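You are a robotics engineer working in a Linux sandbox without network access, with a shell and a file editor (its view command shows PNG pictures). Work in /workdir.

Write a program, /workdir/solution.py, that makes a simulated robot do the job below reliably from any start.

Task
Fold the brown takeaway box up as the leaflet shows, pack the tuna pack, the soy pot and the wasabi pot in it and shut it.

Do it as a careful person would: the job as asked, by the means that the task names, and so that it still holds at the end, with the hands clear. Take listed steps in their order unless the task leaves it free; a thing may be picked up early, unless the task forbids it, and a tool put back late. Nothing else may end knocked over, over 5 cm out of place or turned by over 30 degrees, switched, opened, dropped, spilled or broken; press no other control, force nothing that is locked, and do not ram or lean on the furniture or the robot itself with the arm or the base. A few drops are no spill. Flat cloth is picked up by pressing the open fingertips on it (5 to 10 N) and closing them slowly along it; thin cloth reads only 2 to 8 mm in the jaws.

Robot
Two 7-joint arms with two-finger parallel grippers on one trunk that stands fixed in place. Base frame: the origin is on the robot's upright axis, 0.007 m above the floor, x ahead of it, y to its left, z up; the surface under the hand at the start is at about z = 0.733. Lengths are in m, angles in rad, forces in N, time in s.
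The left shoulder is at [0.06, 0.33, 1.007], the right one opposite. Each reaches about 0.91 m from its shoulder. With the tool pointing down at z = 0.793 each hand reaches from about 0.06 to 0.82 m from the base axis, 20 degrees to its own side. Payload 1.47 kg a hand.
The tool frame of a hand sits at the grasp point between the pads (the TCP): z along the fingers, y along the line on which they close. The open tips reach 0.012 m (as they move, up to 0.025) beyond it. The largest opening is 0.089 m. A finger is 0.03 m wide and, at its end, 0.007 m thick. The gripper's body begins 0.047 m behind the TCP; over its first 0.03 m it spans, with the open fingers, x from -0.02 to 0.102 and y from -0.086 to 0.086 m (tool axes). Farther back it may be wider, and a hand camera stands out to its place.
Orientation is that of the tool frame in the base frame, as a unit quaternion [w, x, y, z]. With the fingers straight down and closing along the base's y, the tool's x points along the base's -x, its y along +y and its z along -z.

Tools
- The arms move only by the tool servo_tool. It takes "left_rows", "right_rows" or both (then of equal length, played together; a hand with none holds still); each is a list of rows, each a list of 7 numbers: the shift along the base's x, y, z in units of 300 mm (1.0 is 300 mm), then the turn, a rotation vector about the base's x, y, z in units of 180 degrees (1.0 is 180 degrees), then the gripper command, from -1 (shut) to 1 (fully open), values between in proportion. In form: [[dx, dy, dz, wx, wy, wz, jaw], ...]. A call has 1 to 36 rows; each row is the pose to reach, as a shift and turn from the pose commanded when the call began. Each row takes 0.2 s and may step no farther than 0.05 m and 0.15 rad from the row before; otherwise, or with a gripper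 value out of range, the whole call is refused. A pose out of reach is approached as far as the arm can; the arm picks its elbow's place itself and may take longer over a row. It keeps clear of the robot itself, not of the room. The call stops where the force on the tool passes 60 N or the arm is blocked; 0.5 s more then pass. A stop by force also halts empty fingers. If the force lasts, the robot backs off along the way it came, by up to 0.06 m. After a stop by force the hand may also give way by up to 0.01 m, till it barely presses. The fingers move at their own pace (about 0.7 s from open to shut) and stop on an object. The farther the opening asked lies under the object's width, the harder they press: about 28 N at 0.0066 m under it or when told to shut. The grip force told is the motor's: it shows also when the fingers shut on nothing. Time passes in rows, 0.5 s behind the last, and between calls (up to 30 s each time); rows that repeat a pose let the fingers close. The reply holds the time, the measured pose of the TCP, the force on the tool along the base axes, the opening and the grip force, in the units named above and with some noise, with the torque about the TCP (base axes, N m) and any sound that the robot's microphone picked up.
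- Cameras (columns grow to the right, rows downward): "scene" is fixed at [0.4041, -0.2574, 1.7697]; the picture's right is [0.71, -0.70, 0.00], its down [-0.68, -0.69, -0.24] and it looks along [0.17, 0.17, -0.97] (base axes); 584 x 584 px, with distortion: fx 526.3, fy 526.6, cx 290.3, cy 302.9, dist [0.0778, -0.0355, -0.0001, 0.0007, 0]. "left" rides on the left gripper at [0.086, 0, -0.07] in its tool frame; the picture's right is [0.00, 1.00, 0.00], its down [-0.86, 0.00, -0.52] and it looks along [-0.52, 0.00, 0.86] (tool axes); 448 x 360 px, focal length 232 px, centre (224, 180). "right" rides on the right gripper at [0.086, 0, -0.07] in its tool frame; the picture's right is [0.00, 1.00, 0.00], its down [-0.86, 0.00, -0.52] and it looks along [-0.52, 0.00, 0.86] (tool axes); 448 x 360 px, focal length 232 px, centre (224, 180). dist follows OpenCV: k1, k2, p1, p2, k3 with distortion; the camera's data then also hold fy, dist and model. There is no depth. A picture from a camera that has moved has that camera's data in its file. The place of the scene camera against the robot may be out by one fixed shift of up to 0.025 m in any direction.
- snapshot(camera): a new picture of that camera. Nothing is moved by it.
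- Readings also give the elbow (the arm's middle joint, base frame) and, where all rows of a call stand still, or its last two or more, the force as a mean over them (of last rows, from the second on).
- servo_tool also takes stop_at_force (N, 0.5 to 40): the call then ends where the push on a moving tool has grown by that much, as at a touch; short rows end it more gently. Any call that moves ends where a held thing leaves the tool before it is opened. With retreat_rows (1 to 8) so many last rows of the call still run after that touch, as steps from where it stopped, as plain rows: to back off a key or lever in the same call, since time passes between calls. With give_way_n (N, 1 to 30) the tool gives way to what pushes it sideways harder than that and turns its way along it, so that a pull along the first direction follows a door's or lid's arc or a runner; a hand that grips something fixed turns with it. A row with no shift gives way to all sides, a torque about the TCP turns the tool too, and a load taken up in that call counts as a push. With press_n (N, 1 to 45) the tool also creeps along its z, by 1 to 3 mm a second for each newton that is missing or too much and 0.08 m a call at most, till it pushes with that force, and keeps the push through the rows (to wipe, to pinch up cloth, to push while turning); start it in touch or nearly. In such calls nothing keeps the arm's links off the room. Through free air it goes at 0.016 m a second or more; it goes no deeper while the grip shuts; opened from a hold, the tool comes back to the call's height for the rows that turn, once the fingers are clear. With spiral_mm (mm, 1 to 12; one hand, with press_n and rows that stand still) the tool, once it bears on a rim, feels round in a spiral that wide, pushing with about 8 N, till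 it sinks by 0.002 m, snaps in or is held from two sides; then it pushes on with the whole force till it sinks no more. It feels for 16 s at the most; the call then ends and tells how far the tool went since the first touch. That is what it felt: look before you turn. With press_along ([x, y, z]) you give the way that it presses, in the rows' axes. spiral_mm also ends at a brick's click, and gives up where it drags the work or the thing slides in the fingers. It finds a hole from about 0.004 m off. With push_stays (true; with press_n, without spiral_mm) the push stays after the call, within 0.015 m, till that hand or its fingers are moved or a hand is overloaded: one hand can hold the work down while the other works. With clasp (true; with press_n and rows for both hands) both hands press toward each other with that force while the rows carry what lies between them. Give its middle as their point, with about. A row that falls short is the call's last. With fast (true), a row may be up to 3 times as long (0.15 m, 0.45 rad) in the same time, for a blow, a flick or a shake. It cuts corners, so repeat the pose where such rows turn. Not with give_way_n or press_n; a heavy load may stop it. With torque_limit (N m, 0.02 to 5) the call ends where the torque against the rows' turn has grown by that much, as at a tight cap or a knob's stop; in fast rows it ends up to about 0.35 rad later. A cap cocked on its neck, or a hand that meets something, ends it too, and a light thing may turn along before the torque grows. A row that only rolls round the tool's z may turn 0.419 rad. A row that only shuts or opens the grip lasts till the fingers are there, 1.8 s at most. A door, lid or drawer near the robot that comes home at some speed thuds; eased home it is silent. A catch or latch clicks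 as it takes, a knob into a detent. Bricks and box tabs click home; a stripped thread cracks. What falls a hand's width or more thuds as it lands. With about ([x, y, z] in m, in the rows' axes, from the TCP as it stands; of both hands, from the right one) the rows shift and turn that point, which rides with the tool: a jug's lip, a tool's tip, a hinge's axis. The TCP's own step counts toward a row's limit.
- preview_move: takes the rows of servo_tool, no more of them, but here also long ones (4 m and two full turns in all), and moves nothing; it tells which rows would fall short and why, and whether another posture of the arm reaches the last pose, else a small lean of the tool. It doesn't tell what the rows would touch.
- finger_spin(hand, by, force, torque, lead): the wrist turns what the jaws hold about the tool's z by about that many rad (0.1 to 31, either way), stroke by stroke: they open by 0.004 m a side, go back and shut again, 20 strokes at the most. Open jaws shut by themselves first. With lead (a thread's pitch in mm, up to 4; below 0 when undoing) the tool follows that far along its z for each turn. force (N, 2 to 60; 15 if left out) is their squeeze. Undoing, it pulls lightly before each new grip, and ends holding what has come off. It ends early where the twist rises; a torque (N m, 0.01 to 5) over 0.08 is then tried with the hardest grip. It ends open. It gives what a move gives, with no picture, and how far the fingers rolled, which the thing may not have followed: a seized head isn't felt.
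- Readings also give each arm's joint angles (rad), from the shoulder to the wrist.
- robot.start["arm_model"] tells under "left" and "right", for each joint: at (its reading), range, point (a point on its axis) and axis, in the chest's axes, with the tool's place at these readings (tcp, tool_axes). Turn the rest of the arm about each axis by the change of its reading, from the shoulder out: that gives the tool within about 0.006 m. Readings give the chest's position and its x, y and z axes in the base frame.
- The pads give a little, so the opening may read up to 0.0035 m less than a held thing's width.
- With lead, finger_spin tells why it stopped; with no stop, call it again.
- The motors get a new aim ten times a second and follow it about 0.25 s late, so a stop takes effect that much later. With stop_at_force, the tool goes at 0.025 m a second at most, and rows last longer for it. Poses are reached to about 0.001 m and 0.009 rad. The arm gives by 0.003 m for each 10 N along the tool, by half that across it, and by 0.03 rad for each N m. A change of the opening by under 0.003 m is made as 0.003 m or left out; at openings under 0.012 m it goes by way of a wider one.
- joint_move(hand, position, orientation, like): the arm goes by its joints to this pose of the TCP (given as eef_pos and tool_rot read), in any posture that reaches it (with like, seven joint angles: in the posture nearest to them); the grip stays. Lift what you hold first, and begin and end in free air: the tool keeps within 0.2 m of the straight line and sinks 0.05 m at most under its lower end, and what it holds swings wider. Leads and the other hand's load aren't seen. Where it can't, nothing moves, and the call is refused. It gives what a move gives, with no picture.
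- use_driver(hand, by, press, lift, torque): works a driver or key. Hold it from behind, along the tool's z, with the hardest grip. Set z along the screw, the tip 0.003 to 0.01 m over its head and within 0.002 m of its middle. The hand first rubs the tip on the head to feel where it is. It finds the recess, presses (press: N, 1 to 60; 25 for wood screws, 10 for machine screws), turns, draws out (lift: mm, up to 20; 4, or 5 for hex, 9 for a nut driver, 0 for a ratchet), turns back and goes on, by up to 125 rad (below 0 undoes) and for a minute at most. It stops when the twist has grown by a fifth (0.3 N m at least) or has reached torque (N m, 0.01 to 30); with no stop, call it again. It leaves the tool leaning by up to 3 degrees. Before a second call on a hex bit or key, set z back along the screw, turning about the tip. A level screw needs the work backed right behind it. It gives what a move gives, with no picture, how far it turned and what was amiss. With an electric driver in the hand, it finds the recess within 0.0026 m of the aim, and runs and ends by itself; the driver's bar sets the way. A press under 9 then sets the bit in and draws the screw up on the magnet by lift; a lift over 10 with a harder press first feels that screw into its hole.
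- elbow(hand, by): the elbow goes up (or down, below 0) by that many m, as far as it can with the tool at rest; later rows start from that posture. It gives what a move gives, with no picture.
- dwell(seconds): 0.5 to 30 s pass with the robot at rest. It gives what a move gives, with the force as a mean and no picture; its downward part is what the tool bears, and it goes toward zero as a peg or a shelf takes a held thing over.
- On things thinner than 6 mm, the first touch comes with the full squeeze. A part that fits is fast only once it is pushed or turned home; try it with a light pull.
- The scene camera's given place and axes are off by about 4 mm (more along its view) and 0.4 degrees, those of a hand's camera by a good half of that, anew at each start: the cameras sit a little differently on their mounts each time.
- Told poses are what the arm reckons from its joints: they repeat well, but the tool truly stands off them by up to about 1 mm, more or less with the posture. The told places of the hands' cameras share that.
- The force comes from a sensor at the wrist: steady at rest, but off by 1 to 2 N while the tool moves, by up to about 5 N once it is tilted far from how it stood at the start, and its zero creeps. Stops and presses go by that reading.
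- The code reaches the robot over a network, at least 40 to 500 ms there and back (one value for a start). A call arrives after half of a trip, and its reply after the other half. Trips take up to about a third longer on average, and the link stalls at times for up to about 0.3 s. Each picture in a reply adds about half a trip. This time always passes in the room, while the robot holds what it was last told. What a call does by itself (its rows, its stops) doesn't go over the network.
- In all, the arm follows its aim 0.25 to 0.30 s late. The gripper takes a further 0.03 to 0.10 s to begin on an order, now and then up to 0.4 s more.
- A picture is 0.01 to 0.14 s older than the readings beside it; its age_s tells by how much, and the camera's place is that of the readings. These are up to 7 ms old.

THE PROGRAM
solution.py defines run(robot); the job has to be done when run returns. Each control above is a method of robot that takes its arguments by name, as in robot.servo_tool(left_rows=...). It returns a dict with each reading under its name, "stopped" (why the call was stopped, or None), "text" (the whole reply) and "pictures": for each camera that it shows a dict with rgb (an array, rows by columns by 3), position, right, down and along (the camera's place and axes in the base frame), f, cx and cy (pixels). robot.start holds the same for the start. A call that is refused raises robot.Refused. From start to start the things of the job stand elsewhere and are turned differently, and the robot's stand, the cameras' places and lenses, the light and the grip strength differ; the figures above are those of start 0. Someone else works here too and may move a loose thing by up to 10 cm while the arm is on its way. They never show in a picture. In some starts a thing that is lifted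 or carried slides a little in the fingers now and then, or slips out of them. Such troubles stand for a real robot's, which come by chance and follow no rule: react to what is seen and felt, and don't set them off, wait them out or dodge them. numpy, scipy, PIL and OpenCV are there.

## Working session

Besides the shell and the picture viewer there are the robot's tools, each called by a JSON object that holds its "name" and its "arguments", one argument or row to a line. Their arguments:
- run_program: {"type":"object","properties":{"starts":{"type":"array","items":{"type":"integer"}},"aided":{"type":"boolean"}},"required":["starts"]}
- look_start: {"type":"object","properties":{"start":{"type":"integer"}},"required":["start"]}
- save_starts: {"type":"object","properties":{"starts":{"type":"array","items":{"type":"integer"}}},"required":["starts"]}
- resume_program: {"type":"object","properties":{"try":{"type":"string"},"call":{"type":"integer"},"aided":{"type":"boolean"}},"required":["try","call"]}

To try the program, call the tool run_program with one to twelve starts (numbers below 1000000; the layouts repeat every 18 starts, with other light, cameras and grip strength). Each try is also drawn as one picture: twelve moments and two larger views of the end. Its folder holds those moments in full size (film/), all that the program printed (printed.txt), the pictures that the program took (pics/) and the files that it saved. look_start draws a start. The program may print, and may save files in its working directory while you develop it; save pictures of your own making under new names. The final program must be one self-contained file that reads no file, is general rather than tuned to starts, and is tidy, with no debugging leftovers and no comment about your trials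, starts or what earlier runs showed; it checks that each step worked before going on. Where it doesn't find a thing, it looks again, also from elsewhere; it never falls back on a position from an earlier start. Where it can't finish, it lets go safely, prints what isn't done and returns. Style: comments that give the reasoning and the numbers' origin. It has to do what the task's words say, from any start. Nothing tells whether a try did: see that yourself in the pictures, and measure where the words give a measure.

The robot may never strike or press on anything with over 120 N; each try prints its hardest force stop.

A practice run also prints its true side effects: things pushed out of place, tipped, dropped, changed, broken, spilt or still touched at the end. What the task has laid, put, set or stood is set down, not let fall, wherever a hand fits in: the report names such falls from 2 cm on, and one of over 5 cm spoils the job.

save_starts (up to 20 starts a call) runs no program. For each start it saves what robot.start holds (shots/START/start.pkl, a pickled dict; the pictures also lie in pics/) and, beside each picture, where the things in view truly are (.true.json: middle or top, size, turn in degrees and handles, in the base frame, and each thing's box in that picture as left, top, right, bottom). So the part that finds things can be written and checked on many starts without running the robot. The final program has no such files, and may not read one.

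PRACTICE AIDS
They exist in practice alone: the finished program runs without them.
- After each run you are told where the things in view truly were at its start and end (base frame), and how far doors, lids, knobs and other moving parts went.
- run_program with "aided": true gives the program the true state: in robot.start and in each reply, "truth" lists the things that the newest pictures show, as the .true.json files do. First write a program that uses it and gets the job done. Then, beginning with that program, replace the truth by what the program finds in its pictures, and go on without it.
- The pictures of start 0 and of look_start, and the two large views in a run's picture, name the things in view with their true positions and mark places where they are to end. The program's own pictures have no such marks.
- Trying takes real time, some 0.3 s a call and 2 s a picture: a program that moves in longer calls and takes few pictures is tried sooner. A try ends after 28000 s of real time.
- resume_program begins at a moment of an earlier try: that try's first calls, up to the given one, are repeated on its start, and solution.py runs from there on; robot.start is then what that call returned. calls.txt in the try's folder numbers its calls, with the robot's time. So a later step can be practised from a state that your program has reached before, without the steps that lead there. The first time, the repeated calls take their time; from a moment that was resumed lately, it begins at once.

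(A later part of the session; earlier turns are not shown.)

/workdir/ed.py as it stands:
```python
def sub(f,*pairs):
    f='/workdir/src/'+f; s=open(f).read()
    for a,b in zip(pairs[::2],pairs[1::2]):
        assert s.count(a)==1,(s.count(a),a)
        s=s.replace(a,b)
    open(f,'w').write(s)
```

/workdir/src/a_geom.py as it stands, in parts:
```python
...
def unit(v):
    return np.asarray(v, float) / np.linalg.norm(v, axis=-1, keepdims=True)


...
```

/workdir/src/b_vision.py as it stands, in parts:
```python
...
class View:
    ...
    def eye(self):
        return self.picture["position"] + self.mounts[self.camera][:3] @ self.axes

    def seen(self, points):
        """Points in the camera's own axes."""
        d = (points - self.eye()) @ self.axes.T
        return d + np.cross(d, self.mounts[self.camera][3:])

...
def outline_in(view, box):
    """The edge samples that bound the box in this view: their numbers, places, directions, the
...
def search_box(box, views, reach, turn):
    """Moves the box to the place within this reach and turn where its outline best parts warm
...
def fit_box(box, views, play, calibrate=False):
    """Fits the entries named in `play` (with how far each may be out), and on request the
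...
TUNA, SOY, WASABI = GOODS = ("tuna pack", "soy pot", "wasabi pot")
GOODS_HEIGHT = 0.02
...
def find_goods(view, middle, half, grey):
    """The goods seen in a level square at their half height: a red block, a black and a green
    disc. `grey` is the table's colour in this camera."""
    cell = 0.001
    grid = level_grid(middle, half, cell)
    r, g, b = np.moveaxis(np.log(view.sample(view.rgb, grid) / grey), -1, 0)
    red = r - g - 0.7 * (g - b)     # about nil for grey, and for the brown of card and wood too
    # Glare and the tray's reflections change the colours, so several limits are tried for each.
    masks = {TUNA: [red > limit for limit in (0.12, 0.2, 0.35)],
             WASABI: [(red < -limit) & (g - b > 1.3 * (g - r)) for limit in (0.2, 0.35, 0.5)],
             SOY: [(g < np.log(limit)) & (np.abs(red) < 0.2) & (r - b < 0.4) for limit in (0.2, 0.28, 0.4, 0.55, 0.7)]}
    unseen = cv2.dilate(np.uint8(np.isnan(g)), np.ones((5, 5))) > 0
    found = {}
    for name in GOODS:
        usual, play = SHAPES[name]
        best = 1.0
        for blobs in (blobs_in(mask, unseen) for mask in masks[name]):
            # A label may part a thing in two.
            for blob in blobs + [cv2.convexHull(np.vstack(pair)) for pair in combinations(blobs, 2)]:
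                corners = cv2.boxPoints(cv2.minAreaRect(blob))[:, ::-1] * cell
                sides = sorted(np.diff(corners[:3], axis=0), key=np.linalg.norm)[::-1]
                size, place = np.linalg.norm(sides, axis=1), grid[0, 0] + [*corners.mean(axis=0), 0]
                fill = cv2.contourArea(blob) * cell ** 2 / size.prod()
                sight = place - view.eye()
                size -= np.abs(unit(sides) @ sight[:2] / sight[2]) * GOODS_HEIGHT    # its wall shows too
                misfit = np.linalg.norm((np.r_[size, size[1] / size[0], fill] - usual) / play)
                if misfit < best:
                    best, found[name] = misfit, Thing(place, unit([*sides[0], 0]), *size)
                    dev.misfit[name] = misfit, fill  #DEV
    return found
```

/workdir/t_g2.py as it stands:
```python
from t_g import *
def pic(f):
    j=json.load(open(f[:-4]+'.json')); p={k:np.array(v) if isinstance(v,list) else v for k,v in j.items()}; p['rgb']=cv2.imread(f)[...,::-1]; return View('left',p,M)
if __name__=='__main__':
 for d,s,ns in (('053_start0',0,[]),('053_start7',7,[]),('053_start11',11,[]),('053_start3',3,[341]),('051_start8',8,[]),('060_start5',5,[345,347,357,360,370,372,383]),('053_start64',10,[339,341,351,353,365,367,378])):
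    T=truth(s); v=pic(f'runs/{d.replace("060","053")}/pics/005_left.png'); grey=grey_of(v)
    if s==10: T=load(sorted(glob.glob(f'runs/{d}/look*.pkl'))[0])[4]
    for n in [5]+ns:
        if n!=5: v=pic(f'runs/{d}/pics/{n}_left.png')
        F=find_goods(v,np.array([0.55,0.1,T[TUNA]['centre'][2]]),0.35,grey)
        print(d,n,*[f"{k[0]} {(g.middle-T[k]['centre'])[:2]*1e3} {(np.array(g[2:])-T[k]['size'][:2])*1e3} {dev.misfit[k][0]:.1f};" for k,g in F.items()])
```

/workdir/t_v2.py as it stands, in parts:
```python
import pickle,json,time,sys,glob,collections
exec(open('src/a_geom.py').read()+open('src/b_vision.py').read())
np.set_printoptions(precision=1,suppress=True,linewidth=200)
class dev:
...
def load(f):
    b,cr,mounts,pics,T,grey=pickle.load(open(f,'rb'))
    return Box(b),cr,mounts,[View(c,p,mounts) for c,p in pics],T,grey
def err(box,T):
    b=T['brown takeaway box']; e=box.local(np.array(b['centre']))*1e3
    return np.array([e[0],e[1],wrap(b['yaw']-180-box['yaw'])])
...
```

```bash
cd /workdir && python3 - <<'E'
from ed import sub
sub('b_vision.py','''in a level square at their half height''','''in a level square at the height of their tops''',
'''    unseen = cv2.dilate(np.uint8(np.isnan(g)), np.ones((5, 5))) > 0
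''','''    _, down, depth = np.moveaxis(view.seen(grid), -1, 0)
    # The hand's own knuckles, with their round black screws, fill the picture's lowest quarter.
    unseen = cv2.dilate(np.uint8(np.isnan(g) | (down > 0.38 * depth)), np.ones((5, 5))) > 0
''',
'''                sight = place - view.eye()
                size -= np.abs(unit(sides) @ sight[:2] / sight[2]) * GOODS_HEIGHT    # its wall shows too
''','''                # Seen aslant, its wall adds to the patch; less so for the pots, which taper.
                slant = (place - view.eye()) / (view.eye()[2] - place[2]) * [1, 1, 0] * GOODS_HEIGHT
                if name != TUNA:
                    slant *= 1 - 0.004 / max(np.linalg.norm(slant), 0.004)
                size, place = size - np.abs(unit(sides) @ slant[:2]), place + slant / 2
''')
E
sed -i "s/T\[TUNA\]\['centre'\]\[2\]\]/T[TUNA]['centre'][2]+0.01]/" t_g.py t_g2.py; python3 t_g.py | grep -v "True\|s soy" | cut -c1-150; python3 t_g2.py | cut -c1-130
cat > t_w.py <<'E'
from t_v2 import *
rng=np.random.default_rng(0)
for d in '053_start3 053_start5 053_start64'.split():
  fs=sorted(glob.glob(f'runs/{d}/look*.pkl')); o=[]
  for f in fs[:1]+fs[2:]:
    box,cr,mounts,views,T,_=load(f); t=time.time()
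    a=rng.uniform(0,6.3); box['x']+=0.08*np.cos(a); box['y']+=0.08*np.sin(a); box['yaw']+=rng.uniform(-20,20)
    search_box(box,views,0.11,30); e1=err(box,T); search_box(box,views,0.04,10)
    u=fit_box(box,views,{"x": 0.02, "y": 0.02, "yaw": 5, **{n: p for n, (_, p) in cr.items()}}); e=err(box,T)
    n=sum(len(m[0]) for m in dev.m); tot=sum(len(outline_in(v,box)[0]) for v in views)
    o.append(f"{f[-7:-4]}:{np.hypot(*e1[:2]):.0f}>{np.hypot(*e[:2]):.0f} q{(np.abs(dev.r.fun[:n])<1.5).sum()/tot:.2f}")
  print(d,*o,round(time.time()-t,1))
E
python3 t_w.py
```

```text
(False, 'tuna pack') 35 mean [ 1.5 -0.1 -2.3 -1.   0.2  3.2 95.9] sd [2.2 2.1 3.2 2.9 0.6 1.4 1.4] max [ 5.9  4.1  7.2  8.9  2.   7.2 97.8]
(False, 'soy pot') 34 mean [ 0.6  1.1 -1.3 -3.3  0.   4.2 80.6] sd [2.1 2.  2.2 1.4 0.  2.1 1.2] max [ 4.9  6.6  5.4  6.9  0.   8.5 84.2]
(False, 'wasabi pot') 35 mean [ 2.   0.7 -0.5 -1.   0.   2.5 79.8] sd [2.4 2.  1.7 1.7 0.  1.1 0.9] max [ 9.3  5.1  3.9  3.6  0.   5.4 81.7]
053_start0 5 t [1.1 2.5] [-0.8 -2.3] 0.3; s [1. 3.] [-4. -6.] 0.5; w [1. 3.] [-0.7 -0.7] 0.2;
053_start7 5 t [-0.1 -1.4] [-3.  -1.6] 0.3; s [2.3 0.7] [-5.  -8.6] 0.6; w [0.9 2.2] [-0.9 -4.7] 0.3;
053_start11 5 t [-3.5  3.1] [1.5 1.3] 0.3; s [-4.5  3.5] [-2. -2.] 0.2; w [-3.8  4.2] [-0.6 -1.4] 0.1;
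053_start3 5 t [-1.7  0.1] [-2.2  0.5] 0.5; s [-1.8  1.2] [-2.6 -7.3] 0.5; w [-2.1 -0.4] [-2.8 -4.2] 0.1;
053_start3 341 t [-1.4  1.1] [-2.8 -0.5] 0.5;
051_start8 5 t [-4.5 -0.3] [3.6 4.2] 0.2; s [-5.  1.] [ 1. -1.] 0.1; w [-3.9  0.6] [ 0.3 -1.2] 0.2;
060_start5 5 t [-4.4  0.4] [-0.5 -1. ] 0.3; s [-3.4  0.4] [-1.8 -2.2] 0.5; w [-2.  0.] [1. 1.] 0.2;
060_start5 345 t [0.5 2.6] [-2.5 -0.4] 0.3; s [1.3 6.2] [-0.3 -6.7] 0.9;
060_start5 347 t [-2.6  5.1] [-12.   -0.5] 0.6;
060_start5 357 s [0.1 4.6] [-2.2 -3.4] 0.6; w [1.3 3. ] [-2.9 -4.2] 0.7;
060_start5 360 s [-0.8  5.2] [-3.5 -5.1] 0.8; w [-1.3  3.9] [-5.6 -2.9] 0.9;
060_start5 370 w [1.  3.5] [-0. -1.] 0.3;
060_start5 372 w [2.  4.8] [-3.3 -3.4] 0.7;
060_start5 383 t [-222.8 -442. ] [-3.1 -2.7] 0.3; w [ -49.5 -316.5] [ 0. -0.] 0.3;
053_start64 5 t [-2.   0.7] [-3.1 -0. ] 0.3; s [-0.7  0.8] [-4.4 -3.4] 0.6; w [-1.1  1.8] [-1.2 -0.6] 0.2;
053_start64 339 t [-0.3  1.5] [-0.2  2.7] 0.3;
053_start64 341 t [-3.9  0. ] [-10.1  -0.5] 0.6;
053_start64 351 s [-0.3 19.9] [ 1.1 -2.5] 0.3; w [-1.9  0.3] [-0.  -3.8] 0.4;
053_start64 353 s [ 0.1 20.4] [-1.6 -4.7] 0.6; w [-0.4  3. ] [-3.  -5.4] 0.5;
053_start64 365 s [-9.2 32.5] [-0.7 -2. ] 0.2; w [-0.4  8.7] [ 0.6 -1.6] 0.2;
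053_start64 367 s [-8.7 31.5] [-1.2 -3.7] 0.3; w [ 0.  11.7] [-6.5 -0.8] 0.9;
053_start64 378 t [ -62.8 -211.1] [-3.  -4.4] 0.4; w [  35.5 -316. ] [-0. -1.] 0.1;
053_start3 021:2>0 q0.71 062:2>1 q0.59 078:2>1 q0.69 100:4>1 q0.59 116:2>2 q0.60 125:3>2 q0.67 132:7>1 q0.57 139:2>1 q0.65 151:2>1 q0.62 158:2>0 q0.61 165:6>1 q0.64 171:3>1 q0.81 191:2>1 q0.70 201:1>1 q0.69 233:2>2 q0.67 239:5>1 q0.58 245:8>0 q0.70 274:5>1 q0.62 300:0>2 q0.81 1.0
053_start5 019:1>4 q0.60 060:2>1 q0.52 076:3>1 q0.64 098:4>2 q0.50 114:3>2 q0.55 123:3>1 q0.69 130:2>1 q0.56 137:3>1 q0.65 149:2>0 q0.61 156:4>0 q0.58 163:0>0 q0.63 169:0>1 q0.76 189:2>1 q0.70 199:2>2 q0.67 229:2>3 q0.54 235:8>3 q0.44 241:4>2 q0.56 270:11>2 q0.45 296:13>2 q0.67 337:13>2 q0.63 358:9>4 q0.52 366:8>3 q0.56 0.8
053_start64 021:1>1 q0.79 064:2>2 q0.65 080:4>2 q0.73 102:2>2 q0.57 118:3>1 q0.67 127:6>1 q0.73 134:2>1 q0.63 141:3>1 q0.71 153:2>1 q0.64 160:1>1 q0.53 167:3>0 q0.64 173:2>0 q0.79 193:7>2 q0.70 203:3>1 q0.70 232:5>2 q0.66 238:12>2 q0.57 244:2>2 q0.69 273:4>1 q0.73 299:5>1 q0.88 341:9>1 q0.81 363:32>1 q0.69 371:8>2 q0.75 0.7
```

```bash
cd /workdir && for s in 3 5 64; do grep -B1 " LOC" runs/053_start$s/log.txt | grep -v "LOC\|^--" | grep -o "box~*([^)]*)" | tr '\n' ' '; echo; grep -h "bend peak\|ear peak\| grip L" runs/053_start$s/log.txt | sed -e 's/ L e([^)]*) F([^)]*) w[0-9.]* R/ R/' -e 's/ e([^)]*)//' -e 's/ box.*//' -e 's/ w0.0//'| tr '\n' ';'; echo; grep -h shows runs/053_start$s/log.txt | tr -s ' \n' ' '; echo; done; N=053_start5 ./L "" "==" | tr '\n' ' '
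```

```text
box(74.0,-113.0,-8.5,-10.0) box(-135.8,-83.8,-0.1,8.6) box(-0.2,0.3,-0.1,-0.5) box(-22.3,-0.4,57.8,0.6,tilt 42) box(0.1,-0.8,0.0,-0.2) box(-0.4,-2.1,1.0,0.5,tilt 1) box(-1.4,-0.2,0.0,0.3) box(0.4,-1.5,0.0,0.4) box(0.6,-1.5,0.0,0.4) box(0.9,-1.0,0.0,0.4) box(-0.2,-0.9,0.0,0.4) box(0.0,-1.7,0.0,0.4) box(0.1,-0.7,0.0,0.5) box(0.4,-1.2,0.0,0.4) box(-2.8,0.6,0.0,0.2) box(0.7,-1.6,0.0,0.1) box(-0.3,-1.3,0.0,0.2) box(1.0,-0.4,0.0,0.2) box(0.3,-5.8,23.9,0.2,tilt 15) 
67 bend peak R F(-3.5,0.4,-4.3) w40.3;73 bend peak R F(-0.9,1.3,7.2);105 bend peak R F(2.9,0.0,-2.6) w40.3;111 bend peak R F(0.2,-0.7,12.7);128 ear peak R F(-0.2,-0.5,0.4);135 ear peak R F(0.1,-0.5,0.1);154 ear peak L F(-0.2,0.6,0.2);161 ear peak L F(0.4,0.5,0.2);235 ear peak R F(-0.8,-0.3,-0.2);241 ear peak R F(0.8,0.2,0.4);285 bend peak R F(-1.2,0.7,5.0);292 bend peak R F(0.6,0.7,2.9);
 shows near side 15 156 shows far side 41 146 shows far back ear 4 66 shows near back ear 5 69 shows far front ear 1 62 shows near front ear 12 62 shows far back ear 0 0 shows near back ear 0 0 shows far wing 10 126 shows flap 26 118 
box(3.0,-14.0,9.5,28.0) box(-61.4,-11.7,-0.2,-28.5) box(2.8,-2.7,-0.2,0.2) box(-22.3,-3.4,57.8,0.2,tilt 42) box(3.1,-0.8,-0.0,0.2) box(-1.1,-1.2,-0.0,-0.4) box(-0.6,-1.8,-0.0,-0.3) box(-0.2,-1.7,-0.0,-0.2) box(0.7,-1.0,-0.0,-0.3) box(0.8,-0.9,-0.0,-0.2) box(-0.2,-0.6,-0.0,0.7) box(-0.3,-0.6,-0.0,0.6) box(0.8,-0.1,-0.0,-0.5) box(0.1,-1.1,-0.0,0.7) box(-2.1,-1.2,-0.0,0.4) box(0.0,-2.8,-0.0,-0.0) box(-0.1,-2.6,-0.0,-0.0) box(-0.6,-0.7,-0.0,0.1) box(0.7,-5.5,25.9,0.4,tilt 16) box(4.7,-6.9,-0.0,0.3) box(1.7,-8.2,-0.0,0.7) 
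65 bend peak R F(-3.2,-0.5,3.4) w40.5;71 bend peak R F(0.6,0.3,12.6);103 bend peak R F(3.8,-1.2,-4.1) w40.5;109 bend peak R F(0.2,-1.6,17.3);126 ear peak R F(-0.1,0.0,0.2);133 ear peak R F(0.4,-0.6,0.3);152 ear peak L F(-0.4,0.8,0.0);159 ear peak L F(0.2,0.2,0.3);231 ear peak R F(-0.5,-0.4,-0.3);237 ear peak R F(0.6,-0.3,0.3);281 bend peak R F(1.1,0.3,3.8);288 bend peak R F(-0.1,0.8,3.1);302 grip L F(-0.5,0.2,0.8) w49.1;314 grip L F(0.1,0.0,1.4) w42.4;326 grip L F(-0.3,0.4,0.0) w42.4;
 shows near side 53 116 shows far side 3 180 shows far back ear 3 69 shows near back ear 0 73 shows far front ear 3 54 shows near front ear 6 68 shows far back ear 0 0 shows near back ear 0 0 shows far wing 17 127 shows flap 36 108 
box(-58.0,-96.0,4.5,0.0) box(-29.5,-36.8,0.8,-0.4) box(-0.6,0.9,0.8,-0.7) box(-21.2,-1.0,56.5,0.5,tilt 41) box(0.4,-1.6,0.8,0.6) box(-1.5,-2.5,1.8,-0.6,tilt 1) box(-0.7,-0.9,0.8,-0.5) box(0.3,-0.9,0.8,-0.5) box(0.5,-1.4,0.8,-0.5) box(0.5,-0.6,0.8,-0.4) box(-0.5,-1.0,0.8,-0.3) box(-0.8,-1.1,0.8,-0.3) box(-1.1,-1.4,0.8,0.6) box(-0.4,-2.0,0.8,0.5) box(1.8,-3.8,0.8,0.5) box(-0.6,-2.6,0.8,0.1) box(-0.6,-1.5,0.8,-0.1) box(-0.2,-0.8,0.8,0.1) box(-0.9,-5.5,26.6,-0.1,tilt 16) box(0.3,-1.5,0.8,-0.1) box(-0.3,1.0,0.8,-0.5) 
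69 bend peak R F(-3.7,-1.3,-1.2) w40.5;75 bend peak R F(-1.9,-1.7,7.1);107 bend peak R F(4.3,-1.3,0.3) w40.7;113 bend peak R F(5.2,2.2,9.4);130 ear peak R F(-0.4,-0.1,0.1);137 ear peak R F(0.5,-0.5,0.2);156 ear peak L F(0.0,0.3,0.3);163 ear peak L F(-0.2,0.2,0.1);234 ear peak R F(-0.7,-0.4,-0.2);240 ear peak R F(0.4,-0.7,-0.1);284 bend peak R F(1.1,0.6,4.4);291 bend peak R F(1.0,-0.7,2.8);305 grip L F(0.1,-0.4,0.0) w48.4;318 grip L F(0.0,-0.5,5.6) w38.4;330 grip L F(-0.2,-0.1,0.5) w44.4;
 shows near side 34 136 shows far side 12 168 shows far back ear 0 74 shows near back ear 0 74 shows far front ear 4 60 shows near front ear 11 56 shows far back ear 0 0 shows near back ear 0 0 shows far wing 13 92 shows flap 26 118 
runs/053_start5 == survey call 0 t 0 == place_blank call 6 t 9 == calibrate call 19 t 40 == fold_near_side call 31 t 51 == fold_far_side call 76 t 130 == fold_back_ears call 114 t 201 == fold_front_ears call 137 t 238 == crease_front call 163 t 282 == right_sides call 189 t 322 == raise_front call 199 t 338 == lock_front call 204 t 359 == bring_box_near call 221 t 391 == crease_lid call 229 t 399 == fold_wing_and_flap call 270 t 499 == pack_all call 296 t 561 == tuck_wing call 337 t 628 == press_lid call 358 t 664 == end call 366 t 675 
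```

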